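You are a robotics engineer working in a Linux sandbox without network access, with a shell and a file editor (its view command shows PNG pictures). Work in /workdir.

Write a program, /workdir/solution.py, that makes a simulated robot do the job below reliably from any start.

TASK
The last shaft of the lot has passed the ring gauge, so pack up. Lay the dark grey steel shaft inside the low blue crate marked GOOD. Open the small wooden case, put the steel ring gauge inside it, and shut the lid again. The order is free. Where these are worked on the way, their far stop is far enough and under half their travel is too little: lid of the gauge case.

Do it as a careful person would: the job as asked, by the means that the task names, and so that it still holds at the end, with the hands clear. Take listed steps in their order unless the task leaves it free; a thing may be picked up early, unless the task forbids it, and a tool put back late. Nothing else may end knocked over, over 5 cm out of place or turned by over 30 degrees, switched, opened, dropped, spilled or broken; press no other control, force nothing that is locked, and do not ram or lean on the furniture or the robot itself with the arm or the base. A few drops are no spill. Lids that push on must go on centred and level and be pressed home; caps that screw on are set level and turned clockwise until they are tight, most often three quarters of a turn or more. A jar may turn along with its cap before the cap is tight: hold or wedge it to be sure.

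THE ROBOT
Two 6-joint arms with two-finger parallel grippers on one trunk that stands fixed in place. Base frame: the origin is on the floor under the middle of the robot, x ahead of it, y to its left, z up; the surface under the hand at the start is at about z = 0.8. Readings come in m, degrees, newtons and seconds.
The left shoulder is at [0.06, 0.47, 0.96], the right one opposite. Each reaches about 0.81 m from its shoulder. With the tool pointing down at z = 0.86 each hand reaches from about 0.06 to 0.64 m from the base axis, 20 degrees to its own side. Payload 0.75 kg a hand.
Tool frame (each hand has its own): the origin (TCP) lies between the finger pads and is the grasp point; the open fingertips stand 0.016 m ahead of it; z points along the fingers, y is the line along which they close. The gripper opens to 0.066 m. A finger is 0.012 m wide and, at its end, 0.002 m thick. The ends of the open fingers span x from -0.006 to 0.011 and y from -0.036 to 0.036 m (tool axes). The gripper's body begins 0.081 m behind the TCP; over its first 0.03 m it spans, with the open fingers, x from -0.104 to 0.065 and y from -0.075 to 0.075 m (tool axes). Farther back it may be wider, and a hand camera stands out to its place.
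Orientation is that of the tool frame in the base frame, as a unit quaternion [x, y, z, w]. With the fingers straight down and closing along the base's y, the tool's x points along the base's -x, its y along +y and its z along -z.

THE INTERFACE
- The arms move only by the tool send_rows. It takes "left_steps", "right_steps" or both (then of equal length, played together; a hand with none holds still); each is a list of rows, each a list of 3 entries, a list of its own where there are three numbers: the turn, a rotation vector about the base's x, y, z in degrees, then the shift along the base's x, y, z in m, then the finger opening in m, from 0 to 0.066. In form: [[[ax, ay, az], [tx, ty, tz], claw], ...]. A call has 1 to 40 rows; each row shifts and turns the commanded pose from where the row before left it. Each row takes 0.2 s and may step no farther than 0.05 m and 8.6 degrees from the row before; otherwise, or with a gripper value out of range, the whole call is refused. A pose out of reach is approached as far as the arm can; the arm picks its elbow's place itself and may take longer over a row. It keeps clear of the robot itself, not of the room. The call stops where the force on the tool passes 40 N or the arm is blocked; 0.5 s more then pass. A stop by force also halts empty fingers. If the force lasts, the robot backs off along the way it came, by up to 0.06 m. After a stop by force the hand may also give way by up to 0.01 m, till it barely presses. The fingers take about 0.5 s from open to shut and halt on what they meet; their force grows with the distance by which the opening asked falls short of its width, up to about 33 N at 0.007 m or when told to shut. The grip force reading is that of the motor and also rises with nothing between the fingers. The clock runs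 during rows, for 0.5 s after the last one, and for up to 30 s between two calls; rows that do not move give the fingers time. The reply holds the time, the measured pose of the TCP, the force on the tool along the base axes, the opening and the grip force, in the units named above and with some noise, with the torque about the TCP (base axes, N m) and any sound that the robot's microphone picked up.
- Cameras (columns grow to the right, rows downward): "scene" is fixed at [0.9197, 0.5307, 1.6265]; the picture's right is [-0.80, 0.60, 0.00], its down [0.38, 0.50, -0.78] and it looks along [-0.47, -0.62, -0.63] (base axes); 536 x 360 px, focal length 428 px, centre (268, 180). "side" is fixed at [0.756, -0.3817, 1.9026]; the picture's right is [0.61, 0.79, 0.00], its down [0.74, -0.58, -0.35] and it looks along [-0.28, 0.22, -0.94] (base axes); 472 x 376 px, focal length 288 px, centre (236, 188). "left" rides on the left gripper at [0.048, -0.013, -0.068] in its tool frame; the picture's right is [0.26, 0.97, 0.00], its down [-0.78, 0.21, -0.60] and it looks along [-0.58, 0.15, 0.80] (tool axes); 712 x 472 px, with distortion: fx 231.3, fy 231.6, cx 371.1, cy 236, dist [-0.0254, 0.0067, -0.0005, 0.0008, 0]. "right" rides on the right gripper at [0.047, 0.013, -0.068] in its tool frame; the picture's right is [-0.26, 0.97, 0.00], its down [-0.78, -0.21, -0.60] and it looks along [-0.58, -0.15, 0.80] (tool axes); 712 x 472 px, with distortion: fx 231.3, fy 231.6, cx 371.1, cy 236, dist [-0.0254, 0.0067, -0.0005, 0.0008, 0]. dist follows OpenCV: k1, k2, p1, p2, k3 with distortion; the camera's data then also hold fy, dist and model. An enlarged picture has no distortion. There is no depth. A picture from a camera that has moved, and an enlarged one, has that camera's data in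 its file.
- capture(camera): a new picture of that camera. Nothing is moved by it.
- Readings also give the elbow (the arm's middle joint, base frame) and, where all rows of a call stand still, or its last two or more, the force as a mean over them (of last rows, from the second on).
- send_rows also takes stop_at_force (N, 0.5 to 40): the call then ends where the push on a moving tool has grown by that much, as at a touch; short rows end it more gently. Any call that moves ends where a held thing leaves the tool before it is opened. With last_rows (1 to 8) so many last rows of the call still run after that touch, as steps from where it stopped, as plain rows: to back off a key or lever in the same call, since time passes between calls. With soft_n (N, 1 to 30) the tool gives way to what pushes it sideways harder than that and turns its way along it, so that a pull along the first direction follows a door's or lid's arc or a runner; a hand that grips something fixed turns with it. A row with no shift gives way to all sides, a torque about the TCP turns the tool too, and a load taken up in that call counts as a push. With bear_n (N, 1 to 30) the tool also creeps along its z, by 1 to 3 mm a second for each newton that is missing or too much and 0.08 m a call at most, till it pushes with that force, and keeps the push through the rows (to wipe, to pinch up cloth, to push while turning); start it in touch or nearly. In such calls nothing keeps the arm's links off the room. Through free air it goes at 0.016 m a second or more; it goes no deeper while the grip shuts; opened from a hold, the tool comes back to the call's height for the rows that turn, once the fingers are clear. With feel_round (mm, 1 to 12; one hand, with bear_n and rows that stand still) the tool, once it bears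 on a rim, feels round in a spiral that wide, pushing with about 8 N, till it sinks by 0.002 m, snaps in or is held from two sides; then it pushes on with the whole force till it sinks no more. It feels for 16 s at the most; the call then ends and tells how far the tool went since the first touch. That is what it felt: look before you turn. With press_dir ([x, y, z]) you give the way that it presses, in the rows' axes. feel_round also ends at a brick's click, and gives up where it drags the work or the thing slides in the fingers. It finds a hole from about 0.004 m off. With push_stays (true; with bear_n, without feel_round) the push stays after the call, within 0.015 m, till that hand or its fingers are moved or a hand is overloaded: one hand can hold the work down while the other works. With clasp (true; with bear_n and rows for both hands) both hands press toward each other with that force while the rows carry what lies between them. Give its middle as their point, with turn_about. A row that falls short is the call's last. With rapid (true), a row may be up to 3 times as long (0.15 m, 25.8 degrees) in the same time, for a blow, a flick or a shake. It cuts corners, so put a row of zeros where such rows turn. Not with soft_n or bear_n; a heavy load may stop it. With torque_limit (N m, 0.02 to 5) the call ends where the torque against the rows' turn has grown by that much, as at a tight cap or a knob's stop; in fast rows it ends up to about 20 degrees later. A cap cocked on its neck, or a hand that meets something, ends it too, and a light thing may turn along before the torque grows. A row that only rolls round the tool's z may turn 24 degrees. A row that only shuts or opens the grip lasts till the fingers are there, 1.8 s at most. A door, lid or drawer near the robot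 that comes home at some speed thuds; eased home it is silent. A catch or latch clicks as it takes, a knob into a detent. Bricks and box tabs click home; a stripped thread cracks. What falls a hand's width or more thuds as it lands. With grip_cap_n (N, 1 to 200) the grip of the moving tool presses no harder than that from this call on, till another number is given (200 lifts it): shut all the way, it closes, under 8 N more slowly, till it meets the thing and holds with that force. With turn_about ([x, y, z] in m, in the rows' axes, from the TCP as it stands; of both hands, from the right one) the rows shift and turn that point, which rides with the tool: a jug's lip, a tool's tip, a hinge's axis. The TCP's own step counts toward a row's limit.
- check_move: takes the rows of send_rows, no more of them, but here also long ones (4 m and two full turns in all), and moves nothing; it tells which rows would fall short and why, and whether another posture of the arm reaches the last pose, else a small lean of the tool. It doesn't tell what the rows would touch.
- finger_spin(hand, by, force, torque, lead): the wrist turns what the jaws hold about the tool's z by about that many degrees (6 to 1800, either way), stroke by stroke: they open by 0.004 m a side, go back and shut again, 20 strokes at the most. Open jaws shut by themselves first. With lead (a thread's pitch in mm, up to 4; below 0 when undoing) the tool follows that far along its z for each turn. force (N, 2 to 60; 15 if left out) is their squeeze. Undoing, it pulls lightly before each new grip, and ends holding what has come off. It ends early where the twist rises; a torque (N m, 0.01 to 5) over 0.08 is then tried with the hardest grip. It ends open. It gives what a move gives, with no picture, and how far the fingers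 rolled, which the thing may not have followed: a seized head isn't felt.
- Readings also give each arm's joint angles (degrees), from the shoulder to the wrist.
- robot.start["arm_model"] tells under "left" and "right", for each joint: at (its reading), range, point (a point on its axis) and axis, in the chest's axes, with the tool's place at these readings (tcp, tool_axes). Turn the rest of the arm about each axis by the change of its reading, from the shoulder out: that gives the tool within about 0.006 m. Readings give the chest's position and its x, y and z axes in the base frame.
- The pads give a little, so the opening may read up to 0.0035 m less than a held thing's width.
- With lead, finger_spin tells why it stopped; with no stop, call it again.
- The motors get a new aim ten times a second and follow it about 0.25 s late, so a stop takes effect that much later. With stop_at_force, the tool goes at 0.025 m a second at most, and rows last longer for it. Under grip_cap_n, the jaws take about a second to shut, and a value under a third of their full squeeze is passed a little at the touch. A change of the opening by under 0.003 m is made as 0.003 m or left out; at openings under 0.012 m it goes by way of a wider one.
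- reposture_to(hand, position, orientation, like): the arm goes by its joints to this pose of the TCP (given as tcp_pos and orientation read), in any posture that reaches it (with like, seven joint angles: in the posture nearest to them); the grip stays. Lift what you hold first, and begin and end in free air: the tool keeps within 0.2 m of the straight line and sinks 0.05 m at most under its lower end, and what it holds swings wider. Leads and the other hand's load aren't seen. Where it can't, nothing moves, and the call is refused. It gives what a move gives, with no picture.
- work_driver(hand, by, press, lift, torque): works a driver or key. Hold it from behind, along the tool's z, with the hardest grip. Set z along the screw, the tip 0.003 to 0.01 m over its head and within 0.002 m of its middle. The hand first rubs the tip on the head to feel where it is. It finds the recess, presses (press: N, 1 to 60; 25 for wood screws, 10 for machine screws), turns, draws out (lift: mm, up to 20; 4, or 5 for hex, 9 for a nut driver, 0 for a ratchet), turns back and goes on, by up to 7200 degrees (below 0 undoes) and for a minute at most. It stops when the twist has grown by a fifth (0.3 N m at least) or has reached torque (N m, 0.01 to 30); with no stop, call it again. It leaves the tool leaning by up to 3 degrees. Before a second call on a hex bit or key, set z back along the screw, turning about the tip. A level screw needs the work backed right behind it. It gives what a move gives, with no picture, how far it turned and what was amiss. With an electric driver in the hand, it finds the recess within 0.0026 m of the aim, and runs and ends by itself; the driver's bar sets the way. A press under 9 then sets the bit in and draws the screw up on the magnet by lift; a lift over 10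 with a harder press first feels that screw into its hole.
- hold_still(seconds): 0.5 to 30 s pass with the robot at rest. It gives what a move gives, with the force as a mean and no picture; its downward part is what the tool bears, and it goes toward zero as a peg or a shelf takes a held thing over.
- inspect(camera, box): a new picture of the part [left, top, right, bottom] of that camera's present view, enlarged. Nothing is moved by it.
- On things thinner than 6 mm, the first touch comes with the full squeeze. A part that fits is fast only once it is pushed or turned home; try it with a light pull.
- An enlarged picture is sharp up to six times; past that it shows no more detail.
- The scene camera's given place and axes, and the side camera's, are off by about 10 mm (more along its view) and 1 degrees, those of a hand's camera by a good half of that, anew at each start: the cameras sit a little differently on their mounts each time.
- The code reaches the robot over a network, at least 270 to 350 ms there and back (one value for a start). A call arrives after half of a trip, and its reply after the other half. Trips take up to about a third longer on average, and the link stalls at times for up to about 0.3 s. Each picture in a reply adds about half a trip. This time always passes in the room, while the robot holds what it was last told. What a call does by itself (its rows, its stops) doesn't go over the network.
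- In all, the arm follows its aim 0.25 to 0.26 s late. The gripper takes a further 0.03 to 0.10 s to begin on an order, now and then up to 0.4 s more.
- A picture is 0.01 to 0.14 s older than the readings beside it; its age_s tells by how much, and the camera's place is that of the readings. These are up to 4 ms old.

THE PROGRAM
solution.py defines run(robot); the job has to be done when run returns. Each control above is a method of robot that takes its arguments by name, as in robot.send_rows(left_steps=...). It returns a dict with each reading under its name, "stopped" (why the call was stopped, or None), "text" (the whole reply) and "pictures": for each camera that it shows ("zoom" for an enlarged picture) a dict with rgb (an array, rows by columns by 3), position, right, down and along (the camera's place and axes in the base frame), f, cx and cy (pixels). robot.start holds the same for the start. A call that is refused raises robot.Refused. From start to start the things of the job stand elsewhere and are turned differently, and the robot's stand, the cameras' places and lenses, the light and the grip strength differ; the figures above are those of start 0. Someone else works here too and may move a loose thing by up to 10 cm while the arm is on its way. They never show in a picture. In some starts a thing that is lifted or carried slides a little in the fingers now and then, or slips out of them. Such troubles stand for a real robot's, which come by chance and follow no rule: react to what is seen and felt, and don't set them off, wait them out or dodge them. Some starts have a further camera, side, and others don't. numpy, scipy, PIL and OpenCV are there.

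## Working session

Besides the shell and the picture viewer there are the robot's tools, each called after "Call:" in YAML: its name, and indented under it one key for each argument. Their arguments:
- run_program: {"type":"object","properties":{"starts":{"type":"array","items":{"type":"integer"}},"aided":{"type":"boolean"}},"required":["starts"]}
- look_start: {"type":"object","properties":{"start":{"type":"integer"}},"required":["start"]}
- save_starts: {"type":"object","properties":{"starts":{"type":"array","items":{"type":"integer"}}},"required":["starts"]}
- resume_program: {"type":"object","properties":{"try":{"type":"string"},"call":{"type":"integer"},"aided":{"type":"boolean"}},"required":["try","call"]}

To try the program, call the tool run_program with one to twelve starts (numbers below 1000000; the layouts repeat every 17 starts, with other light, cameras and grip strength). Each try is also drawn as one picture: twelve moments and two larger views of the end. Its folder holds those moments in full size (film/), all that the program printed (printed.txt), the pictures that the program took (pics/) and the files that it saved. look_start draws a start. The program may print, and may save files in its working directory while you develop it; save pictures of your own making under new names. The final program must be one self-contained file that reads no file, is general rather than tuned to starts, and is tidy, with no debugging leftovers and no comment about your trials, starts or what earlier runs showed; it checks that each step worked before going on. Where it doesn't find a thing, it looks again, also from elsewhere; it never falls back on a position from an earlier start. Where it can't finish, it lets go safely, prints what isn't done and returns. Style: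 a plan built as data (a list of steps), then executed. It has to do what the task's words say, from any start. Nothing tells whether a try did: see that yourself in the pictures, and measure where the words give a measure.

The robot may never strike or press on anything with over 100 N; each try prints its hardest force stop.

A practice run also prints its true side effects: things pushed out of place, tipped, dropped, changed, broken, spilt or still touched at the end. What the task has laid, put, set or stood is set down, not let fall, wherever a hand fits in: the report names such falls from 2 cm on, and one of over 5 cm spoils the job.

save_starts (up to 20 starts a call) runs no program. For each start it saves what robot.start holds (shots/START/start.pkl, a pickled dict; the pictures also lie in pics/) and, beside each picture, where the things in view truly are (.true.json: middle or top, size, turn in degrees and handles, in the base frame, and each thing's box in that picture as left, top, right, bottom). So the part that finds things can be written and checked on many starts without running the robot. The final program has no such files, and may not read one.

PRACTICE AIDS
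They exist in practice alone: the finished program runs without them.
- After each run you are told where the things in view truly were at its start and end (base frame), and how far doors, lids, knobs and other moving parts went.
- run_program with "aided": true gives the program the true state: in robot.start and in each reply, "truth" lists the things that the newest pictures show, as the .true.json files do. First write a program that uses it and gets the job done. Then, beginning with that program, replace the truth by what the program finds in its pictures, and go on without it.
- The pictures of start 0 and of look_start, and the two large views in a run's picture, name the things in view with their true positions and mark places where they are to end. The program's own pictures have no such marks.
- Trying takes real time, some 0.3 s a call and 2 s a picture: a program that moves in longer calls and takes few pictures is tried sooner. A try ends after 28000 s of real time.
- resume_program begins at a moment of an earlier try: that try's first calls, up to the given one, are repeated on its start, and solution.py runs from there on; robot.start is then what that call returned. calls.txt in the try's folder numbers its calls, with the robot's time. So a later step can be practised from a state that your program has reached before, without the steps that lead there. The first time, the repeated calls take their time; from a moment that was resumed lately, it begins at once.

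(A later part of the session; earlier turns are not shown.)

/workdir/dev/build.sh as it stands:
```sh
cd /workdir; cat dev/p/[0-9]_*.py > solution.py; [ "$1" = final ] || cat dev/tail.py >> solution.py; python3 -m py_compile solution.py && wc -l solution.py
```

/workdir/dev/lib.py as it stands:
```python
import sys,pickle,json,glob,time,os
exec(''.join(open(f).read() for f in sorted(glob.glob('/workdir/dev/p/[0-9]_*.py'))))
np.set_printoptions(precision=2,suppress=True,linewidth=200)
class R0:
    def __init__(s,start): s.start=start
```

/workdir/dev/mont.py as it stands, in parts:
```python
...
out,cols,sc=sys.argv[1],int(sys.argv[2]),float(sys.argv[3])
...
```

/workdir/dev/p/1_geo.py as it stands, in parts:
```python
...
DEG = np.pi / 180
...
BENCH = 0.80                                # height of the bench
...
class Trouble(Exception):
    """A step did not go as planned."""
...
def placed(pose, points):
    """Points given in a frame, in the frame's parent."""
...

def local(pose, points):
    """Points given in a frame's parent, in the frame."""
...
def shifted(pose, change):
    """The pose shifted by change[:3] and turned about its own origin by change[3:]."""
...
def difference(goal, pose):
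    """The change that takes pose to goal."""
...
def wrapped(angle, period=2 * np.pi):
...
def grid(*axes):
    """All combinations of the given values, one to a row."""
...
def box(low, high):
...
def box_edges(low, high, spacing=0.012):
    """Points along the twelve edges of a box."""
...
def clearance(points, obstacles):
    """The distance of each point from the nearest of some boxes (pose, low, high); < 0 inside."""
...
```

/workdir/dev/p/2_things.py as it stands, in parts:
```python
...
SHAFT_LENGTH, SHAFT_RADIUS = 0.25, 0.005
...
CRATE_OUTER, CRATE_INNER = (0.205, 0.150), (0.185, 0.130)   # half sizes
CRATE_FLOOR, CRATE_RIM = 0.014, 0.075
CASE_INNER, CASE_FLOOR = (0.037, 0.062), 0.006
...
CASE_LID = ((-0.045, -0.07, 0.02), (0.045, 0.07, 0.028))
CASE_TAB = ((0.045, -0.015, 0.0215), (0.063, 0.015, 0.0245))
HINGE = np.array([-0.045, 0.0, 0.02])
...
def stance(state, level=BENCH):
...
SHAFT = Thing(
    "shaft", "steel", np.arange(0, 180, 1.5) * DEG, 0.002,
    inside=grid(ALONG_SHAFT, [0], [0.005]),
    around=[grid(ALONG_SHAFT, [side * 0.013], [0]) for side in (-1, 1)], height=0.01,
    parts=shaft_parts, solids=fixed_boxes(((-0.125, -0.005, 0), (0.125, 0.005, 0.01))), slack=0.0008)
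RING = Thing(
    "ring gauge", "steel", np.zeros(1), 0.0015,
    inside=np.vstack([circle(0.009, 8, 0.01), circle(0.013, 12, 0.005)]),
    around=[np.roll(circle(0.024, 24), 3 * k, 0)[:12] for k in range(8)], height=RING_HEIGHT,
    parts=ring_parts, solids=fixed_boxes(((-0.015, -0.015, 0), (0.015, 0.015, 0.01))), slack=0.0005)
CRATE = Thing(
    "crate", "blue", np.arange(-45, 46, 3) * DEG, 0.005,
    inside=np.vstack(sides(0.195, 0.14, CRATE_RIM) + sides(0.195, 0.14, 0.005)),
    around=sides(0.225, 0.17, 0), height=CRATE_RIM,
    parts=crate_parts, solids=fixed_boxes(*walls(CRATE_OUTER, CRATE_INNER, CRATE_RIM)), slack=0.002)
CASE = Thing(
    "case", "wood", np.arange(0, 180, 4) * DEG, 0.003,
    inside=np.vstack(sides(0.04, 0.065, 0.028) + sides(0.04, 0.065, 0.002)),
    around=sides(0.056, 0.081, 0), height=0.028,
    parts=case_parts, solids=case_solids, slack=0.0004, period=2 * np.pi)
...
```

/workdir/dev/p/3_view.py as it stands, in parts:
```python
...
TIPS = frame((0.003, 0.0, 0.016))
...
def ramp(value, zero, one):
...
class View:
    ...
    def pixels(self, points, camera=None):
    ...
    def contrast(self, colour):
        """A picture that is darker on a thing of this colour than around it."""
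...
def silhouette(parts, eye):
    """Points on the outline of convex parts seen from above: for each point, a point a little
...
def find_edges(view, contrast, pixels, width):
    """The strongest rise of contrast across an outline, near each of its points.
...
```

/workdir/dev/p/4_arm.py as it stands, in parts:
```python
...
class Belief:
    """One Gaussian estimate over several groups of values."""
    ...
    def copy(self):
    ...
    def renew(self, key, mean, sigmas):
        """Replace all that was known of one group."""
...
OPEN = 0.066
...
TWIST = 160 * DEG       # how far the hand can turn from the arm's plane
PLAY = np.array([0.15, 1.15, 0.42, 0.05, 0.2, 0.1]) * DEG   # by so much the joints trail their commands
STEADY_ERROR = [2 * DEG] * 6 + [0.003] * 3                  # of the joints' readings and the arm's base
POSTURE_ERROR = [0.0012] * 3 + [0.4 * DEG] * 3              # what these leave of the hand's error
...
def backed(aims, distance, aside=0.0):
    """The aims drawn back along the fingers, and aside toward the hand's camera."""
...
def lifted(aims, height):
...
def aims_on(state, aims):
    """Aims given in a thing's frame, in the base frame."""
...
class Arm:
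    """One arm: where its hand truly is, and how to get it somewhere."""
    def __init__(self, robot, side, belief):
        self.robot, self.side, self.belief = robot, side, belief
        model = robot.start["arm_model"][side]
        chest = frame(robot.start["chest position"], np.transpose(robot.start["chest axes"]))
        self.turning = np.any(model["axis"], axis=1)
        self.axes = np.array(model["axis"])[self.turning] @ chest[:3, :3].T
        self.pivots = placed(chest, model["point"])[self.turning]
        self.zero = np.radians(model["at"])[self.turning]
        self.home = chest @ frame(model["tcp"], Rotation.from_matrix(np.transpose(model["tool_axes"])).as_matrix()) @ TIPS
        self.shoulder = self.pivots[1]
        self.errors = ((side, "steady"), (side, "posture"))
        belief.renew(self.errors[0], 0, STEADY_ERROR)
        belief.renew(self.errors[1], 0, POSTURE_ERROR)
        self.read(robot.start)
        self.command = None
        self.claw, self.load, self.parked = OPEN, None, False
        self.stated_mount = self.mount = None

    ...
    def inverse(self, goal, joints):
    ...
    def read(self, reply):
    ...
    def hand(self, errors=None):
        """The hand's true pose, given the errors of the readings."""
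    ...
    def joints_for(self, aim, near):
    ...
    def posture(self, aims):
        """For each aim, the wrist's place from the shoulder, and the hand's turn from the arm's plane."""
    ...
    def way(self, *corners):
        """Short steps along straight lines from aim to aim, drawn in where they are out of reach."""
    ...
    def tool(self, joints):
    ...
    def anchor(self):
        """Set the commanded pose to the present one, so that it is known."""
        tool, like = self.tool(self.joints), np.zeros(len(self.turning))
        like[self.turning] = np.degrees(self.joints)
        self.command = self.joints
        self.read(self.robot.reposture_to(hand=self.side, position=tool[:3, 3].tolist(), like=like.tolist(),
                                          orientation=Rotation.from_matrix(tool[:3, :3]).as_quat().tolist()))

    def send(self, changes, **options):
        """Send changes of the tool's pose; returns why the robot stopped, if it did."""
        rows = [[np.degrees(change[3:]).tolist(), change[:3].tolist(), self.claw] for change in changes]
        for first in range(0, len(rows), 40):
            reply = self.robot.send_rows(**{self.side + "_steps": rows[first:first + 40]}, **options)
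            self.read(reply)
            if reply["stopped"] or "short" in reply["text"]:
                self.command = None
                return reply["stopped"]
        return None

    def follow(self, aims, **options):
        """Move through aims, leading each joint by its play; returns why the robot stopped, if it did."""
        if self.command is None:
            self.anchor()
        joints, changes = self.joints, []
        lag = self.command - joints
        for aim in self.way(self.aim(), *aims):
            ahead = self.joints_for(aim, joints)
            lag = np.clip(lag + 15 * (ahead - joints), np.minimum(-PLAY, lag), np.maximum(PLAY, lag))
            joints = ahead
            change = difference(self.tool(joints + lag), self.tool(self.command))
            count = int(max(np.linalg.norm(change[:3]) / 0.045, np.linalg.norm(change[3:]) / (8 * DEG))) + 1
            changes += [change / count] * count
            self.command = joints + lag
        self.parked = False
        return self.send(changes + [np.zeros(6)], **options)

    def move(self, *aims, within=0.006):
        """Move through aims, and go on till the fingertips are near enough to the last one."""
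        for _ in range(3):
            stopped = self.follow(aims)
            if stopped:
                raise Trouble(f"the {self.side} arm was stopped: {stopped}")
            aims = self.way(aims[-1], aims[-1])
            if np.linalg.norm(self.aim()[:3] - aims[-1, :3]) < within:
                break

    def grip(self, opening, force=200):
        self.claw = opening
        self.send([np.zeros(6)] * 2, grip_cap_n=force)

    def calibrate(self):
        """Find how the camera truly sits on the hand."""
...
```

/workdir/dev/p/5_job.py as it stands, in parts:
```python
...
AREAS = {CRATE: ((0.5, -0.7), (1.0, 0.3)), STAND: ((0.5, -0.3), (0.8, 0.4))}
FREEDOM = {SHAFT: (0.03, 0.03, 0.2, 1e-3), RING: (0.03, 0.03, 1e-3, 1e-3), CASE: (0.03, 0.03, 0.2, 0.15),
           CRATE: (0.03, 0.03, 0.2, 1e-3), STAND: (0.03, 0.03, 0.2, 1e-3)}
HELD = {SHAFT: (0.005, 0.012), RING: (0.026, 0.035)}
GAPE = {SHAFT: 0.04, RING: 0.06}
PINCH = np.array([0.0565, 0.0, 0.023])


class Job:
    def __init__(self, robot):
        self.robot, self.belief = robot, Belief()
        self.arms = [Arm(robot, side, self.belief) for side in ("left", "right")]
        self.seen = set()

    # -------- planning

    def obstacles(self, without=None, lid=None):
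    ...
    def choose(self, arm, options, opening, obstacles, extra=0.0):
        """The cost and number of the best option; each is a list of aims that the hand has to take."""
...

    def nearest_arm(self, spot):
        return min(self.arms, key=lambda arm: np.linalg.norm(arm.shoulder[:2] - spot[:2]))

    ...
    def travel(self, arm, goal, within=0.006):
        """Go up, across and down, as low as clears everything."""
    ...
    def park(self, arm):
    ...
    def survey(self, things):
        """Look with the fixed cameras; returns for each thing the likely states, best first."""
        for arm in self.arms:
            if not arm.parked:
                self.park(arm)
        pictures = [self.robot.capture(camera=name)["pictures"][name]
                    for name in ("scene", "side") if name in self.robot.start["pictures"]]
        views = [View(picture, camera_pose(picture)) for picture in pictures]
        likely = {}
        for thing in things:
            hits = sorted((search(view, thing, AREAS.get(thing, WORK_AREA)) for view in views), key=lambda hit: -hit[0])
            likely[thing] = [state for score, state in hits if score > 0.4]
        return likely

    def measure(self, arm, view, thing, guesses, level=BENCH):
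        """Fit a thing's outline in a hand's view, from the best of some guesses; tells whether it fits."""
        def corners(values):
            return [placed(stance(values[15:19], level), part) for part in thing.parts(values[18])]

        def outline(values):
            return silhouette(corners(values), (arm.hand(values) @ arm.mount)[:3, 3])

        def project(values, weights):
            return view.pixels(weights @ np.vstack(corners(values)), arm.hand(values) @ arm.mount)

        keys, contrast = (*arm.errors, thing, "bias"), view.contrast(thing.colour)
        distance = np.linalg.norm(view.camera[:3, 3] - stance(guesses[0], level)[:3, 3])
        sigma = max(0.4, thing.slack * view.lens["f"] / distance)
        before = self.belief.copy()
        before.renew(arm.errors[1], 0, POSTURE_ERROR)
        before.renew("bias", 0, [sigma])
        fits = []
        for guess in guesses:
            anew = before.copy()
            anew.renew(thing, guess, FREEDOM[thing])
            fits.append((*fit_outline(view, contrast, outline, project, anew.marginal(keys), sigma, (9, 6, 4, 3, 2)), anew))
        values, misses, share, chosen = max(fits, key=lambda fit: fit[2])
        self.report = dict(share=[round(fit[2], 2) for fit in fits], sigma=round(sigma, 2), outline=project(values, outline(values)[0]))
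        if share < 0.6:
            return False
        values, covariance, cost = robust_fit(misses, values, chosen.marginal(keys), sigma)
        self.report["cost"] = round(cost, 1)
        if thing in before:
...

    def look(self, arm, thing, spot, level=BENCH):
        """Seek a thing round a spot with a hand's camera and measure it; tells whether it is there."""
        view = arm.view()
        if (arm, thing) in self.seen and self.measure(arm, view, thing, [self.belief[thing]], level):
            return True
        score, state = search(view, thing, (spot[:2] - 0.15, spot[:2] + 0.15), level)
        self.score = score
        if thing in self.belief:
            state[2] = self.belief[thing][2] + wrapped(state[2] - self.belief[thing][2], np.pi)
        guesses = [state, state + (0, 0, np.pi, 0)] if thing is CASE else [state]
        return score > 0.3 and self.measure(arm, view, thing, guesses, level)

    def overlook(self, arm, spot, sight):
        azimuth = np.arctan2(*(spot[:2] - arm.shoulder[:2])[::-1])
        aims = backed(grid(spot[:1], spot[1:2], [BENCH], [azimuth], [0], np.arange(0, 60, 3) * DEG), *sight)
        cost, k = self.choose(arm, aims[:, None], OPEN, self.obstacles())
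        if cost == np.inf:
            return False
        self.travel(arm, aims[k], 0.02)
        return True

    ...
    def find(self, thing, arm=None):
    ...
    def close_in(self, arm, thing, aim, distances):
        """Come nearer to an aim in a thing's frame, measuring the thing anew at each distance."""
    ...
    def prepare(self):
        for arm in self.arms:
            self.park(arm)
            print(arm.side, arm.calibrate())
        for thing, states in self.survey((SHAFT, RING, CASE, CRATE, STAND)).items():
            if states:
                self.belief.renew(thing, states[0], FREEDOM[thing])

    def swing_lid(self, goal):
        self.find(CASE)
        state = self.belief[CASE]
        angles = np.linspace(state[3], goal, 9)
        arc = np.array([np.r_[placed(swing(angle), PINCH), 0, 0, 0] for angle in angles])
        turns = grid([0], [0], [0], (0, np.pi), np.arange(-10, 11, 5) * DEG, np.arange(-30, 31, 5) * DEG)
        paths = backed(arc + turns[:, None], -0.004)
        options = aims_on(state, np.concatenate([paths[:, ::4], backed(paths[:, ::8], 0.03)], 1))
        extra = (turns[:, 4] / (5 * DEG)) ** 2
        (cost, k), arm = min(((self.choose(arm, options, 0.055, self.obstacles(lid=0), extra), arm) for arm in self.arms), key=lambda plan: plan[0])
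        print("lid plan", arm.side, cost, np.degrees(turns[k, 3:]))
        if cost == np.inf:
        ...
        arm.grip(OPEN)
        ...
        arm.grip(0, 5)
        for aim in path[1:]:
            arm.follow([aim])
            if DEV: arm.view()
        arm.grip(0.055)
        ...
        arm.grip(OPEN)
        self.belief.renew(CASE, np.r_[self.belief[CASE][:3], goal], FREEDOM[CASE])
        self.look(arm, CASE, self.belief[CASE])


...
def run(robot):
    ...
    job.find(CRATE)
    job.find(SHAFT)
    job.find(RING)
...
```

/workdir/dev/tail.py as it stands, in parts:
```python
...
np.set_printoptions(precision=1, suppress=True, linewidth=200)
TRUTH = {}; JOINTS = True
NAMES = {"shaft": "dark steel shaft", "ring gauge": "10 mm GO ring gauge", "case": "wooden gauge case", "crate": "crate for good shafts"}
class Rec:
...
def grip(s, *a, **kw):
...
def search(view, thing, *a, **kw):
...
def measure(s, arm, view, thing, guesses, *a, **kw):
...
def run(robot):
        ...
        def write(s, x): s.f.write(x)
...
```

View /workdir/dev/a.png

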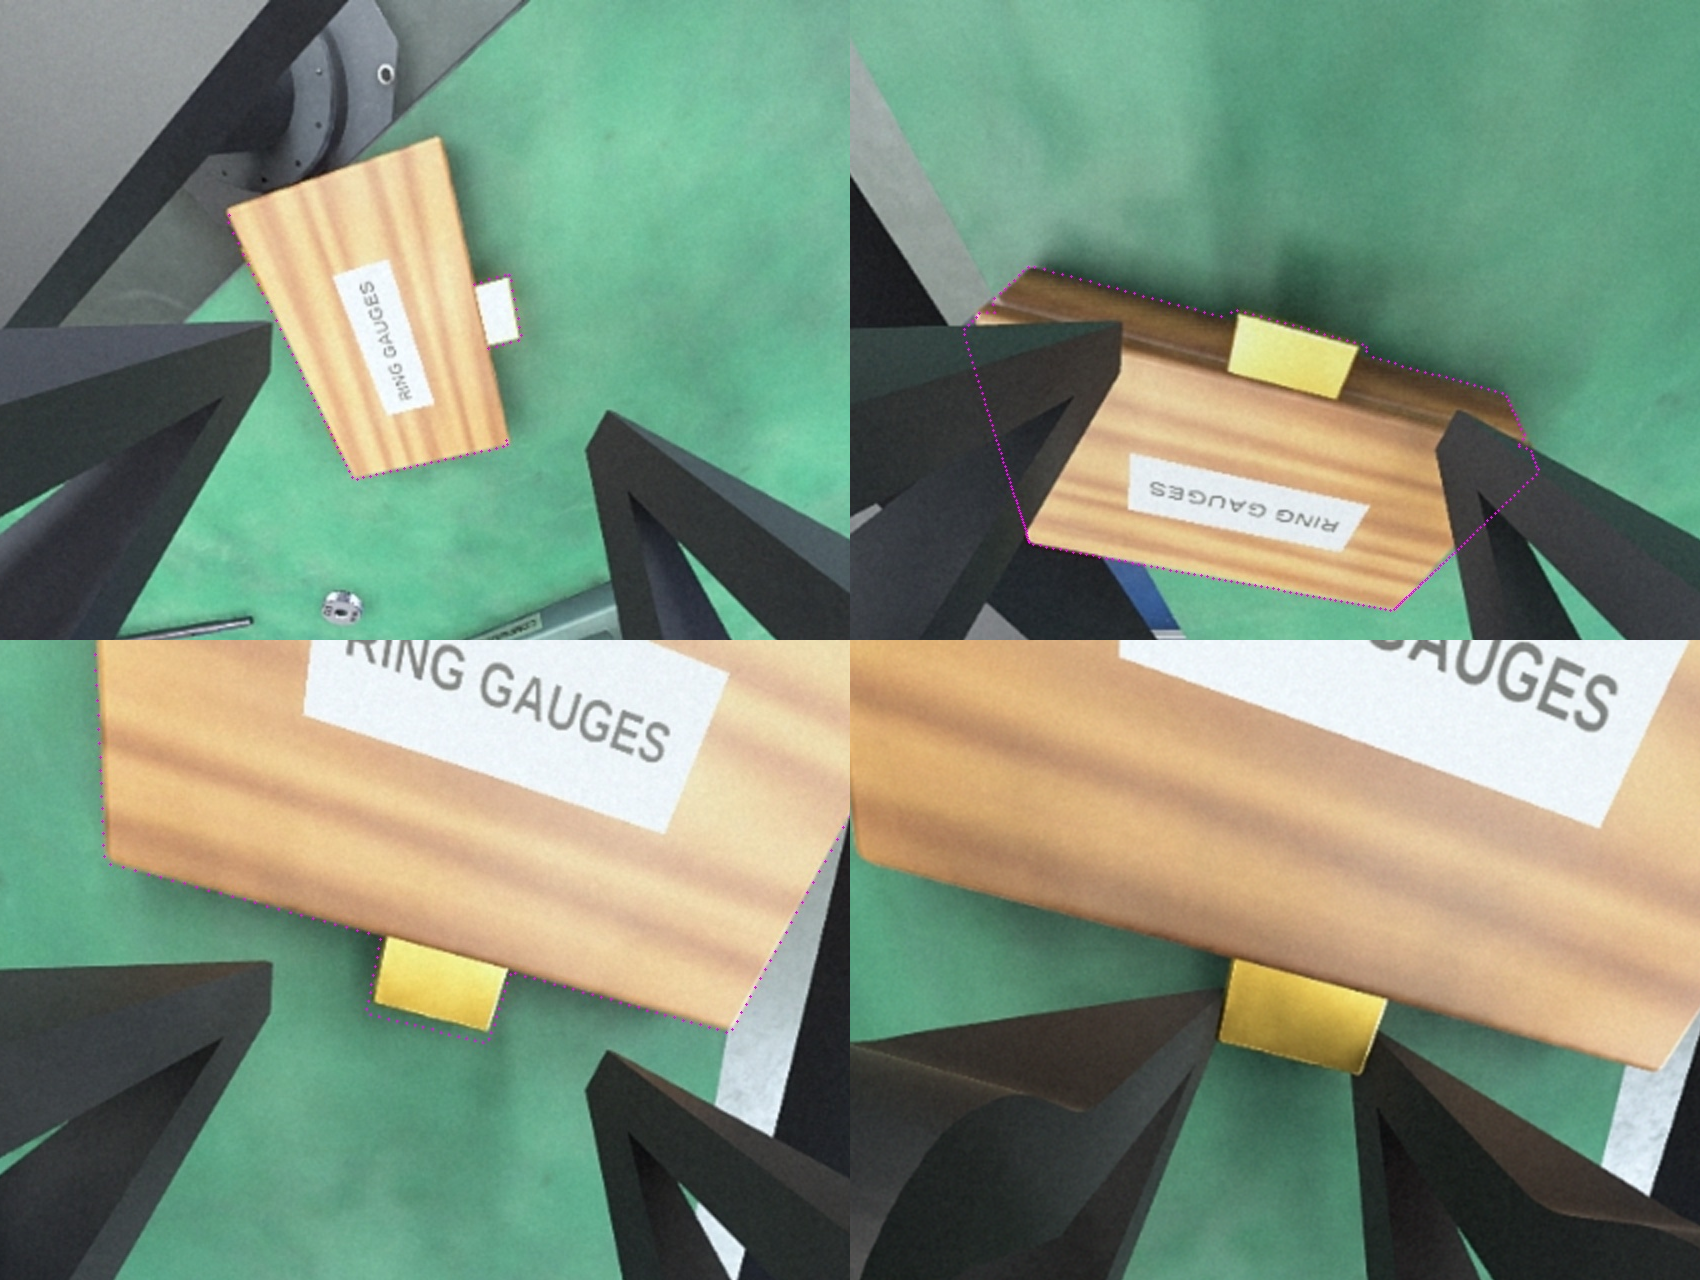

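```bash
cd /workdir; cat > dev/replay.py <<'E'
import sys,pickle,os,io,contextlib
class End(Exception): pass
class Fake:
    class Refused(Exception): pass
    def __init__(s,d): s.start,s.log=pickle.load(open(d+'/log.pkl','rb')); s.k=0
    def __getattr__(s,name):
        def call(**kw):
            if s.k>=len(s.log) or s.log[s.k][0]!=name: raise End((s.k,name))
            s.k+=1; return s.log[s.k-1][2]
        return call
E
cat > dev/tab.py <<'E'
from lib import *
from replay import *
from scipy.optimize import least_squares
S=[];m0=Job.measure
def m(s,arm,view,thing,g,*a):
    r=m0(s,arm,view,thing,g,*a)
    if r and thing is CASE: S.append((view,arm.hand()@arm.mount,s.belief[CASE].copy()))
    return r
Job.measure=m
try: run(Fake('runs/009_start0'))
except End as e: print('end',e)
# refit: body + tab with free sizes, all views, lid shut
def parts(p): return [box((-.045,-.07,0),(.045,.07,.02)),box((-.045-p[4],-.07-p[5],.02),(.045+p[4],.07+p[5],.028+p[6])),box((.045,-p[0],p[2]-.001),(p[1],p[0],p[2]+.001))]
S=[S[k] for k in(0,1,2,4,6,7,8)]
x=np.r_[.014,.061,.023,0,0,0,0,np.zeros(6*len(S))]
for w in(5,4,3,2,2):
    E=[]
    for k,(v,cam,st) in enumerate(S):
        c=shifted(cam,x[7+6*k:13+6*k]);P=[placed(stance(st),q) for q in parts(x)];W=silhouette(P,c[:3,3])
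        e,n,iv,f=find_edges(v,v.contrast('wood'),v.pixels(W@np.vstack(P),c),w);E.append((W[0][f],e[f],n[f]))
    def res(x):
        return np.concatenate([((v.pixels(W@placed(stance(st),np.vstack(parts(x))),shifted(cam,x[7+6*k:13+6*k]))-e)*n).sum(1)+x[3]*100 for k,((v,cam,st),(W,e,n)) in enumerate(zip(S,E))]+[x[4:7]*300])
    o=least_squares(res,x,loss='cauchy',f_scale=.4,x_scale=1e-3);x=o.x
    print(x[:7]*1000,np.median(abs(o.fun)))
print((x[7:].reshape(-1,6)*1000).round(1))
E
OMP_NUM_THREADS=1 timeout 550 python3 dev/tab.py
```

```text
left 1.0
right 1.0
lid plan left 0.2818283354949594 [180.   0.  10.]
lid plan left 0.3397949791035304 [  0.   0. -10.]
[14.2  60.34 23.57  5.38 -0.03  0.72 -1.42] 0.10958742463164134
[14.31 60.46 23.73  3.19  0.06  0.65 -1.03] 0.1168829008669143
[14.32 60.44 23.71  3.09  0.07  0.64 -1.04] 0.11474795901534005
[14.31 60.42 23.71  3.17  0.06  0.65 -1.09] 0.11975045943484991
[14.31 60.41 23.72  3.2   0.05  0.65 -1.1 ] 0.11971812464843867
[[ -5.5   0.8  -6.9 -16.9 -26.2  10.9]
 [ -1.1   0.5  -0.6  -1.3  -4.2   4.3]
 [ -1.    0.1  -0.5   0.6  -3.8   3.6]
 [ -5.9   0.2  -5.7 -12.  -27.8   7.9]
 [ -1.7  -3.1   1.1   6.8  -6.4  -2.3]
 [ -0.7  -0.3   0.7   5.8  -6.7  -1.4]
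 [ -1.4  -2.4   1.    2.8  -4.7  -2.3]]
```

```bash
cd /workdir; python3 - <<'E'
s=open('dev/p/2_things.py').read()
s=s.replace("CASE_TAB = ((0.045, -0.015, 0.0215), (0.063, 0.015, 0.0245))","CASE_TAB = ((0.045, -0.014, 0.022), (0.060, 0.014, 0.0245))")
open('dev/p/2_things.py','w').write(s)
s=open('dev/p/4_arm.py').read()
s=s.replace("""PLAY = np.array([0.15, 1.15, 0.42, 0.05, 0.2, 0.1]) * DEG   # by so much the joints trail their commands
""","""PLAY = np.radians([[-0.2, -2.0, -0.65, -0.1, -0.2, -0.3],   # by so much a command leads its joint, going
                   [0.2, 0.0, 0.2, 0.1, 0.2, 0.3]])         # one way and the other
""")
s=s.replace("np.minimum(-PLAY, lag), np.maximum(PLAY, lag))","np.minimum(PLAY[0], lag), np.maximum(PLAY[1], lag))")
s=s.replace('''        if self.command is None:
            self.anchor()
''','')
s=s.replace('''                self.command = None
                return reply["stopped"]''','''                self.command = self.joints
                return reply["stopped"]''')
s=s.replace("        self.command = None\n","        self.command = self.joints\n")
a=s.index("    def send("); b=s.index("    def move(")
s=s[:a]+'''    def rows_to(self, command):
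        """The rows that take the commanded pose to these joint angles."""
        change = difference(self.tool(command), self.tool(self.command))
        count = int(max(np.linalg.norm(change[:3]) / 0.045, np.linalg.norm(change[3:]) / (8 * DEG))) + 1
        self.command = command
        return [[np.degrees(change[3:] / count).tolist(), (change[:3] / count).tolist(), self.claw]] * count

    def send(self, rows, **options):
        """Send rows and a last one that stands still; returns why the robot stopped, if it did."""
        rows = rows + [[[0, 0, 0], [0, 0, 0], self.claw]]
        for first in range(0, len(rows), 40):
            reply = self.robot.send_rows(**{self.side + "_steps": rows[first:first + 40]}, **options)
            self.read(reply)
            if reply["stopped"] or "short" in reply["text"]:
                self.command = self.joints
                return reply["stopped"]
        return None

    def follow(self, aims, **options):
        """Move through aims, leading each joint by its play; returns why the robot stopped, if it did."""
        joints, lead, rows = self.joints, self.command - self.joints, []
        for aim in self.way(self.aim(), *aims):
            ahead = self.joints_for(aim, joints)
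            lead = np.clip(lead + 15 * (ahead - joints), np.minimum(PLAY[0], lead), np.maximum(PLAY[1], lead))
            joints = ahead
            rows += self.rows_to(joints + lead)
        self.parked = False
        return self.send(rows, **options)

'''+s[b:]
s=s.replace('''        self.claw = opening
        self.send([np.zeros(6)] * 2, grip_cap_n=force)''','''        """Take all strain off the joints, then set the fingers."""
        rows = self.rows_to(self.joints + PLAY.mean(0)) + self.rows_to(self.command)
        self.claw = opening
        self.send(rows, grip_cap_n=force)''')
s=s.replace("rows = self.rows_to(self.joints + PLAY.mean(0)) + self.rows_to(self.command)","rows = self.rows_to(self.joints + PLAY.mean(0))")
open('dev/p/4_arm.py','w').write(s)

s=open('dev/p/5_job.py').read()
s=s.replace("GAPE = {SHAFT: 0.04, RING: 0.06}\nPINCH = np.array([0.0565, 0.0, 0.023])","GAPE = {SHAFT: 0.044, RING: 0.056}\nRELEASE = {SHAFT: 0.024, RING: 0.044}\nPINCH = np.array([0.056, 0.0, 0.023])")
s=s.replace("def measure(self, arm, view, thing, guesses, level=BENCH):","def measure(self, arm, view, thing, guesses):")
s=s.replace('''        keys, contrast = (''','''        level = self.level(thing, guesses[0])
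        keys, contrast = (''')
s=s.replace("anew.renew(thing, guess, FREEDOM[thing])","anew.renew(thing, guess, freedom(thing, guess))")
s=s.replace("CASE: (0.03, 0.03, 0.2, 0.15),","CASE: (0.03, 0.03, 0.2, 1e-3),")
s=s.replace('''class Job:''','''def freedom(thing, state):
    return (*FREEDOM[thing][:3], 0.15 if state[3] > 3 * DEG else 1e-3)


def lies_in(holder, state, points):
    half = {CRATE: CRATE_INNER, CASE: CASE_INNER}[holder]
    return bool((np.abs(local(stance(state), points)[..., :2]) < half).all())


class Job:''')
s=s.replace('''    def nearest_arm(''','''    def level(self, thing, spot):
        """The height of what a thing at this spot lies on."""
        for holder, floor in ((CRATE, CRATE_FLOOR), (CASE, CASE_FLOOR)):
            if thing in HELD and holder in self.belief and lies_in(holder, self.belief[holder], np.r_[spot[:2], 0]):
                return BENCH + floor
        return BENCH

    def approach(self, arm, thing, state, aims, extra, opening):
        """The cost and the best of some aims in a frame, for a hand that takes or leaves a thing there."""
        aims = backed(aims, -0.005)
        there = aims_on(state, aims)
        options = np.stack([there, backed(there, 0.03), lifted(there, 0.06)], 1)
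        cost, k = self.choose(arm, options, opening, self.obstacles(without=thing), extra)
        return cost, aims[k]

    def grasp(self, arm, thing, pitch):
        state = self.belief[thing]
        yaws = (0, np.pi) if thing is SHAFT else np.arange(0, 360, 10) * DEG
        aims = grid([0], [0], [self.level(thing, state) - BENCH + 0.005], yaws, np.arange(-15, 16, 5) * DEG, [pitch])
        return self.approach(arm, thing, state, aims, (aims[:, 4] / (5 * DEG)) ** 2, GAPE[thing])

    def berth(self, arm, thing, holder, pitch):
        if holder is CRATE:
            aims = grid(np.arange(-0.1, 0.02, 0.01), np.arange(-0.08, 0.081, 0.01), [CRATE_FLOOR + 0.005],
                        np.arange(-70, 71, 5) * DEG, np.arange(-30, 31, 10) * DEG, [pitch])
            ends = np.abs(aims[:, :2]) + SHAFT_LENGTH / 2 * np.abs([np.cos(aims[:, 3]), np.sin(aims[:, 3])]).T
            spare = (np.subtract(CRATE_INNER, (0.03, 0)) - ends).min(1)
            aims, extra = aims[spare > 0.015], 3 * ramp(spare[spare > 0.015], 0.04, 0.015) ** 2
        elif holder is CASE:
            aims = grid((0.002, 0.008), (-0.02, 0, 0.02), [CASE_FLOOR + 0.005], np.arange(0, 360, 15) * DEG,
                        np.radians([-10, 0, 10]), pitch + np.radians([-10, 0, 10]))
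            extra = (aims[:, 1] / 0.04) ** 2 + (np.hypot(aims[:, 4], aims[:, 5] - pitch) / (10 * DEG)) ** 2
        else:
            spots = grid(np.arange(0.32, 0.43, 0.025), np.arange(-0.15, 0.151, 0.025), [BENCH + 0.005], [0], [0], [0])
            other = next(other for other in self.arms if other is not arm)
            costs = (np.linalg.norm(spots[:, :2] - other.shoulder[:2], axis=1) / 0.2) ** 2
            costs += 10 * ramp(clearance(spots[:, :3], self.obstacles(without=thing)[1:]), 0.08, 0.03)
            turns = grid([0], [0], [-BENCH], np.arange(0, 360, 30) * DEG, [0], [pitch])
            aims, extra = (spots[:, None] + turns).reshape(-1, 6), np.repeat(costs - costs.min(), len(turns))
        return self.approach(arm, thing, self.place_of(holder), aims, extra, RELEASE[thing])

    def place_of(self, holder):
        return np.zeros(4) if holder is None else self.belief[holder]

    def route(self, thing, holder, arms):
        """The cost, the arm and the hand's pitch of the best way to take a thing into a holder."""
        best = (np.inf, None, None)
        for arm in arms:
            for pitch in np.radians([0, 10, -10, 15, 20, -20, 25, 30, 35]):
                cost = self.grasp(arm, thing, pitch)[0]
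                if cost < best[0]:
                    best = min(best, (cost + self.berth(arm, thing, holder, pitch)[0], arm, pitch), key=lambda way: way[0])
        return best

    def nearest_arm(''')
a=s.index("    def look("); b=s.index("    def overlook(")
s=s[:a]+'''    def look(self, arm, thing, spot):
        """Seek a thing round a spot with a hand's camera and measure it; tells whether it is there."""
        view = arm.view()
        if (arm, thing) in self.seen and self.measure(arm, view, thing, [self.belief[thing]]):
            return True
        score, state = search(view, thing, (spot[:2] - 0.15, spot[:2] + 0.15), self.level(thing, spot))
        if thing in self.belief:
            state[2] = self.belief[thing][2] + wrapped(state[2] - self.belief[thing][2], np.pi)
        guesses = [state, state + (0, 0, np.pi, 0)] if thing is CASE else [state]
        return score > 0.3 and self.measure(arm, view, thing, guesses)

'''+s[b:]
s=s.replace("            print(arm.side, arm.calibrate())","            print(arm.side, arm.calibrate())").replace('''        for arm in self.arms:
            self.park(arm)
            print''','''        for arm in self.arms:
            arm.anchor()
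            self.park(arm)
            print''')
s=s.replace("paths = backed(arc + turns[:, None], -0.004)","paths = backed(arc + turns[:, None], -0.006)")
s=s.replace("            arm.follow([aim])\n","            if arm.follow([aim]):\n                break\n")
s=s.replace("self.belief.renew(CASE, np.r_[self.belief[CASE][:3], goal], FREEDOM[CASE])","state = np.r_[self.belief[CASE][:3], goal]\n        self.belief.renew(CASE, state, freedom(CASE, state))")
s=s.replace('''    def swing_lid(''','''    def lower(self, arm, aim, past):
        """Go down to where the fingertips or their load should touch, and a little past it."""
        arm.move(lifted(aim, 0.008), within=0.003)
        stopped = arm.follow([lifted(aim, -past)], stop_at_force=18)
        if arm.aim()[2] > aim[2] + 0.007:
            raise Trouble(f"the {arm.side} hand did not get down: {stopped}")

    def pick(self, arm, thing, pitch):
        cost, aim = self.grasp(arm, thing, pitch)
        print("grasp", arm.side, cost, np.degrees(aim[3:]))
        arm.grip(GAPE[thing])
        self.close_in(arm, thing, aim, (0.05, 0.02))
        self.lower(arm, aims_on(self.belief[thing], aim), 0.0005)
        arm.grip(0)
        if not HELD[thing][0] < arm.opening < HELD[thing][1]:
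            raise Trouble(f"the {thing.name} is not in the fingers")
        hand = arm.hand()
        arm.load, arm.load_points = thing, local(hand, placed(stance(self.belief[thing]), box_edges(*thing.solids(0)[0][1:])))
        arm.pitch = pitch
        arm.move(lifted(arm.aim(), 0.03))

    def put(self, arm, holder):
        thing = arm.load
        cost, aim = self.berth(arm, thing, holder, arm.pitch)
        print("berth", arm.side, cost, aim[:3] * 1000, np.degrees(aim[3:]))
        above = {CRATE: 0.085, CASE: 0.04, None: 0.03}[holder]
        self.travel(arm, lifted(aims_on(self.place_of(holder), aim), above))
        if holder is not None and not self.look(arm, holder, self.belief[holder]):
            raise Trouble(f"the {holder.name} is no longer in sight")
        there = aims_on(self.place_of(holder), aim)
        arm.move(lifted(there, above / 2), within=0.01)
        self.lower(arm, there, 0.002)
        arm.grip(RELEASE[thing])
        arm.load = None
        state = np.r_[backed(arm.aim(), 0.005)[:2], there[3] if thing is SHAFT else 0, 0]
        self.belief.renew(thing, state, FREEDOM[thing])
        arm.move(backed(there, 0.02), lifted(backed(there, 0.02), 0.08), within=0.02)
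        arm.grip(OPEN)
        self.look(arm, thing, state)

    def transfer(self, thing, holder):
        self.find(thing)
        cost, arm, pitch = self.route(thing, holder, self.arms)
        print("route", cost, arm and arm.side, pitch and np.degrees(pitch))
        if cost > 6 and thing is RING:
            cost, arm, pitch = self.route(thing, None, [self.nearest_arm(self.belief[thing])])
            self.pick(arm, thing, pitch)
            self.put(arm, None)
            cost, arm, pitch = self.route(thing, holder, self.arms)
            print("route", cost, arm and arm.side, pitch and np.degrees(pitch))
        for part in (holder, thing):
            if (arm, part) not in self.seen:
                self.find(part, arm)
        self.pick(arm, thing, pitch)
        self.put(arm, holder)

    def swing_lid(''')
a=s.index("    job.find(SHAFT)")
s=s[:a]+'''    job.transfer(SHAFT, CRATE)
    job.swing_lid(103 * DEG)
    job.transfer(RING, CASE)
    job.swing_lid(2 * DEG)
    job.find(CASE)
'''
open('dev/p/5_job.py','w').write(s)
s=open('dev/tail.py').read()
s=s.replace("JOINTS = True","JOINTS = False")
open('dev/tail.py','w').write(s)
E
bash dev/build.sh
```

```text
1068 solution.py
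```

Call:
run_program:
  starts: [0]
  aided: true

```text
start 0: the program ran to its end; ended at 59 s after 30 calls; force stops 0; side effects: crate passed is still touched; black shaft is still touched; picture: runs/010_start0/film.png
truly, at the start (base frame, m): dark steel shaft middle [0.363, -0.212, 0.805], turned 70.0 degrees; crate for good shafts top [0.73, -0.27, 0.814], turned -90.0 degrees; lid of the gauge case middle [0.286, 0.155, 0.824], turned to -0.0 degrees (shut 0.0, open 105.0); 10 mm GO ring gauge middle [0.437, -0.021, 0.805], turned 125.0 degrees; gauge case top [0.286, 0.154, 0.806], turned 160.0 degrees; wooden gauge case middle [0.286, 0.154, 0.81], turned 160.0 degrees; dial arm middle [0.588, 0.066, 0.925], turned to -0.0 degrees (shut 0.0, open 100.0); dial plunger middle [0.575, 0.07, 0.874], slid to -0.0 (shut 0.0, open 0.008)
truly, at the end (base frame, m): dark steel shaft middle [0.704, -0.242, 0.821], turned -49.0 degrees; crate for good shafts top [0.73, -0.27, 0.814], turned -90.0 degrees; lid of the gauge case middle [0.286, 0.155, 0.824], turned to -0.0 degrees (shut 0.0, open 105.0); 10 mm GO ring gauge middle [0.437, -0.021, 0.805], turned 125.0 degrees; gauge case top [0.286, 0.154, 0.806], turned 160.0 degrees; crate for good shafts middle [0.73, -0.27, 0.837], turned -90.0 degrees; steel shaft middle [0.885, -0.27, 0.819], turned -90.0 degrees; steel shaft middle [0.895, -0.27, 0.819], turned -90.0 degrees; steel shaft middle [0.905, -0.27, 0.819], turned -90.0 degrees; cotton rag middle [0.879, -0.016, 0.804], its own corners [[0.805, 0.055, 0.801], [0.807, -0.091, 0.801], [0.949, -0.084, 0.806], [0.949, 0.059, 0.802]], 87% lying open; reject crate middle [0.62, -0.59, 0.837], turned -90.0 degrees; wooden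 gauge case middle [0.286, 0.154, 0.81], turned 160.0 degrees; dial arm middle [0.588, 0.066, 0.925], turned to -0.0 degrees (shut 0.0, open 100.0); digital scale middle [0.89, -0.59, 0.809], turned -90.0 degrees; vernier caliper middle [0.765, 0.102, 0.804], turned -90.0 degrees; steel shaft middle [0.651, 0.494, 0.805], turned 180.0 degrees
truly, parts that move: lid of the gauge case turns from 0 (shut) to 105 (open) degrees: -0 at the start, -0 to -0 on the way, -0 at the end; dial arm turns from 0 (shut) to 100 (open) degrees: -0 at the start, -0 to -0 on the way, -0 at the end; dial plunger slides from 0 (shut) to 8 (open) mm: -0 at the start, -0 to -0 on the way, -0 at the end; dial needle turns from 0 (shut) to 576 (open) degrees: -0.1 at the start, -0.1 to -0.1 on the way, -0.1 at the end
EXCEPTION
```

```bash
cd /workdir; tail -n +16 runs/010_start0/out.txt | cut -c1-150 | sed 's/  */ /g'
```

```text
 search crate 0.66 [ 745. -260.] -3
MEASURE #5 r crate True share [0.69] sigma 1.19 cost 17.9 stayed 17.9 at [ 739.4 -256.7] yaw -3.1 lid 0.0 off [ 9.4 13.3] -3.1
 t25 r -> [0.3347 -0.2253 0.9700 | 42 0 0] err [-1.9 0.5 -1.2] [ 0.1 0. -0.4] F [2 2 6] op 66.0 
 search shaft 0.99 [ 364. -194.] 69
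MEASURE #6 r shaft True share [0.97] sigma 0.69 cost 5.9 stayed 6.0 at [ 367.1 -191.7] yaw 69.4 lid 0.0 off [ 4.1 20.3] -0.6
route 2.6697269071884326 right 10.0
grasp right 0.17062897630524343 [ 0. 0. 10.]
 grip r (0.044,) op 44.0 gf 0.2 F [0 2 0] [0.3336 -0.2225 0.9703 | 42 0 -0] 
 t32 r -> [0.3644 -0.1990 0.8493 | 69 0 10] err [ 0.1 -1.5 -0.9] [-0.2 0.1 -0.1] F [3 2 6] op 44.0 
MEASURE #7 r shaft True share [1.0] sigma 1.32 cost 2.9 stayed 4.9 at [ 368.9 -190.7] yaw 69.1 lid 0.0 off [ 5.9 21.3] -0.9
 t34 r -> [0.3679 -0.1931 0.8198 | 69 0 10] err [ 0.1 -0.5 -1.3] [ 0.4 0.2 -0.3] F [-10 -8 3] op 44.0 
MEASURE #8 r shaft True share [1.0] sigma 1.67 cost 2.6 stayed 4.2 at [ 370.8 -188.7] yaw 69.0 lid 0.0 off [ 7.8 23.3] -1.0
 t36 r -> [0.3711 -0.1879 0.8081 | 69 0 10] err [ 0.9 0.3 -2. ] [0. 0.2 0.2] F [-9 -8 4] op 44.0 
 ! stopped in row 2 (right hand): the force on the tool changed by as much as was asked; the commanded pose now lies on the row's line, as far along
 t38 r -> [0.3711 -0.1879 0.7996 | 69 0 10] err [1.4 1.8 4.9] [-0.4 -0.3 0.6] F [-7 -4 -2] op 44.0 {'stop_at_force': 18} stopped in row 2 (right han
 grip r (0,) op 9.0 gf 33.1 F [-1 0 0] [0.3726 -0.1860 0.8049 | 69 -0 11] 
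 t41 r -> [0.3726 -0.1860 0.8349 | 69 -0 11] err [3.2 1.9 4.8] [-0.4 -0.4 0.5] F [ 0 -1 -11] op 9.0 
 t42 r -> [0.3726 -0.1860 0.8349 | 69 -0 11] err [2.8 2.1 5.2] [ 0.1 -0.3 0.5] F [1 1 3] op 9.0 
 t43 r -> [0.3726 -0.1860 0.8349 | 69 -0 11] err [-0.5 -0.1 0.6] [-0.5 -0. -0. ] F [3 0 5] op 9.0 
berth right 2.654053120919516 [-27.6 1.1 14.7] [-45. 30. 10.]
 t50 r -> [0.7167 -0.2539 0.8997 | -48 30 10] err [ 1.8 2.4 -3. ] [-0.5 -1.6 0.2] F [-32 -11 -4] op 9.0 
MEASURE #9 r crate True share [1.0] sigma 2.44 cost 4.3 stayed 5.2 at [ 743.6 -258.1] yaw -3.6 lid 0.0 off [13.6 11.9] -3.6
 t53 r -> [0.7161 -0.2552 0.8572 | -49 30 10] err [-10.1 1.3 -30. ] [-0.5 -2.4 -0.5] F [33 12 -6] op 9.0 
 t54 r -> [0.7161 -0.2552 0.8572 | -49 30 10] err [ 4.2 1.8 16.3] [0. 0.6 0.1] F [ -3 0 -10] op 9.0 
 t55 r -> [0.7161 -0.2552 0.8572 | -49 30 10] err [ 0.8 -0.5 3.6] [0.1 0.2 0.2] F [34 11 -4] op 9.0 
 t57 r -> [0.7161 -0.2552 0.8227 | -49 30 10] err [0.8 2.1 1.8] [0.5 0.5 0.4] F [ 5 0 13] op 9.0 
 t58 r -> [0.7161 -0.2552 0.8127 | -49 30 10] err [ 3. 3.1 11.4] [-0.5 1.4 0. ] F [-3 -1 16] op 9.0 {'stop_at_force': 18} 
Traceback (most recent call last):
 File "solution.py", line 1065, in run
 try: _run(rec)
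 ~~~~^^^^^
 File "solution.py", line 1002, in run
 job.transfer(SHAFT, CRATE)
 ~~~~~~~~~~~~^^^^^^^^^^^^^^
 File "solution.py", line 963, in transfer
 self.put(arm, holder)
 ~~~~~~~~^^^^^^^^^^^^^
 File "solution.py", line 940, in put
 self.lower(arm, there, 0.002)
 ~~~~~~~~~~^^^^^^^^^^^^^^^^^^^
 File "solution.py", line 914, in lower
 raise Trouble(f"the {arm.side} hand did not get down: {stopped}")
<run_path>.Trouble: the right hand did not get down: None
```

```bash
cd /workdir; cat > dev/lag.py <<'E'
from lib import *
def table(d):
    s,L=pickle.load(open(d+'/log.pkl','rb'));out=[]
    for side in('left','right'):
        a=Arm(R0(s),side,Belief()); cmd=None
        for n,kw,r in L:
            if n=='reposture_to' and kw['hand']==side: cmd=a.tool(a.joints); a.read(r)
            if n=='send_rows' and side+'_steps' in kw and cmd is not None:
                qs=[a.inverse(cmd@TIPS,a.joints)]
                for t,dd,g in kw[side+'_steps']: cmd=shifted(cmd,np.r_[dd,np.radians(t)]); qs.append(a.inverse(cmd@TIPS,qs[-1]))
                q0=a.joints; a.read(r)
                if r['stopped']: cmd=a.tool(a.joints) if 'measured one' in r['stopped'] else None; continue
                dq=np.diff(qs,axis=0); last=np.array([next((x for x in dq[::-1,j] if abs(x)>0.03*DEG),0) for j in range(6)])
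                out.append(dict(side=side,t=r['time_s'],q=np.degrees(a.joints),dq=np.degrees(a.joints-q0),last=np.degrees(last),lag=np.degrees(qs[-1]-a.joints),op=a.opening,wrist=a.posture(a.aim())[0],tip=a.aim()[:3]-a.shoulder,kw=kw.keys()))
    return out
if __name__=='__main__':
    for o in table(sys.argv[1]): print(o['side'][0],'t%.0f'%o['t'],'r %.2f'%np.linalg.norm(o['wrist'][:2]),'q',o['q'][[1,2,4]].round(),'dq',o['dq'][[1,2,4]].round(1),'last',o['last'][1:3].round(1),'lag',o['lag'])
E
python3 dev/lag.py runs/010_start0; grep "!" runs/010_start0/out.txt; python3 - <<'E'
import pickle,numpy as np
s,L=pickle.load(open('/workdir/runs/010_start0/log.pkl','rb'))
for n,kw,r in L:
    if r.get('stopped'): print(r['stopped'])
    if n=='send_rows' and r['time_s']>49: print(r['right_joint angles'],r['right_tcp_pos'],np.round([x[1] for x in kw['right_steps'][-5:]],3).tolist())
E
python3 dev/mont.py dev/a.png 2 0.5 runs/010_start0/ov/0[5789]*.jpg
```

```text
l t6 r 0.27 q [-15. 115.  80.] dq [-28.4  41.4 -13.8] last [0.4 2.3] lag [-0.17  0.32 -0.03  0.   -0.17 -0.14]
r t12 r 0.27 q [-15. 114.  81.] dq [-31.   42.6 -12.5] last [0.4 2.3] lag [-0.2   0.22  0.03  0.1  -0.25 -0.3 ]
r t20 r 0.49 q [28. 57. 92.] dq [ 43.1 -57.   11.5] last [ 4.5 -7.3] lag [ 0.43 -0.11 -1.46 -0.01  0.57  0.13]
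r t25 r 0.37 q [  5. 100.  76.] dq [-23.6  42.4 -15.9] last [0.5 2. ] lag [ 0.19 -0.16  0.17 -0.15 -0.45  0.2 ]
r t28 r 0.37 q [  5. 100.  76.] dq [0.  0.1 0. ] last [-0.8 -0.4] lag [-0.09 -0.98 -0.33 -0.07  0.01 -0.19]
r t32 r 0.37 q [ 15. 112.  45.] dq [ 10.3  11.9 -31. ] last [1.8 1.2] lag [ 0.    0.    0.    0.02 -0.1  -0.28]
r t34 r 0.38 q [ 19. 111.  41.] dq [ 4.5 -0.4 -3.9] last [ 2.1 -0.9] lag [ 0.31 -0.32 -0.39  0.06 -0.63 -0.11]
r t36 r 0.38 q [ 21. 111.  39.] dq [ 1.9 -0.4 -1.9] last [ 1.9 -0.6] lag [ 0.4  -0.35 -0.57 -0.28 -0.39  0.92]
   ! stopped in row 2 (right hand): the force on the tool changed by as much as was asked; the commanded pose now lies on the row's line, as far along as the tool got
stopped in row 2 (right hand): the force on the tool changed by as much as was asked; the commanded pose now lies on the row's line, as far along as the tool got
[17.7, 58.7, 0.0, 28.4, 0.7, 63.1, 68.6] [0.7128, -0.2592, 0.907] [[0.013, -0.003, 0.0], [0.012, -0.003, -0.001], [0.012, 0.002, -0.0], [0.0, 0.0, 0.0], [0.0, 0.0, 0.0]]
[17.6, 56.2, 0.0, 46.5, 1.7, 48.2, 67.4] [0.6996, -0.2621, 0.8374] [[-0.003, -0.003, -0.02], [-0.003, -0.002, -0.02], [0.0, 0.0, 0.0]]
[17.0, 55.7, 0.0, 39.5, 2.8, 52.7, 66.5] [0.7138, -0.2619, 0.8832] [[0.008, 0.001, 0.034], [0.004, -0.001, 0.015], [0.0, 0.0, 0.0]]
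[16.9, 55.1, 0.0, 43.0, 2.8, 50.2, 66.2] [0.7102, -0.2642, 0.8706] [[-0.004, -0.002, -0.017], [0.0, 0.0, 0.0]]
[17.2, 57.3, 0.0, 45.9, 2.9, 44.8, 65.8] [0.7098, -0.2616, 0.8343] [[-0.005, 0.002, -0.036], [-0.005, 0.002, -0.036], [-0.003, 0.005, -0.019], [0.0, 0.0, 0.0]]
[17.1, 57.3, 0.0, 46.2, 3.3, 43.8, 66.5] [0.7117, -0.2607, 0.8338] [[-0.001, -0.004, -0.012], [0.0, 0.0, 0.0]]
```

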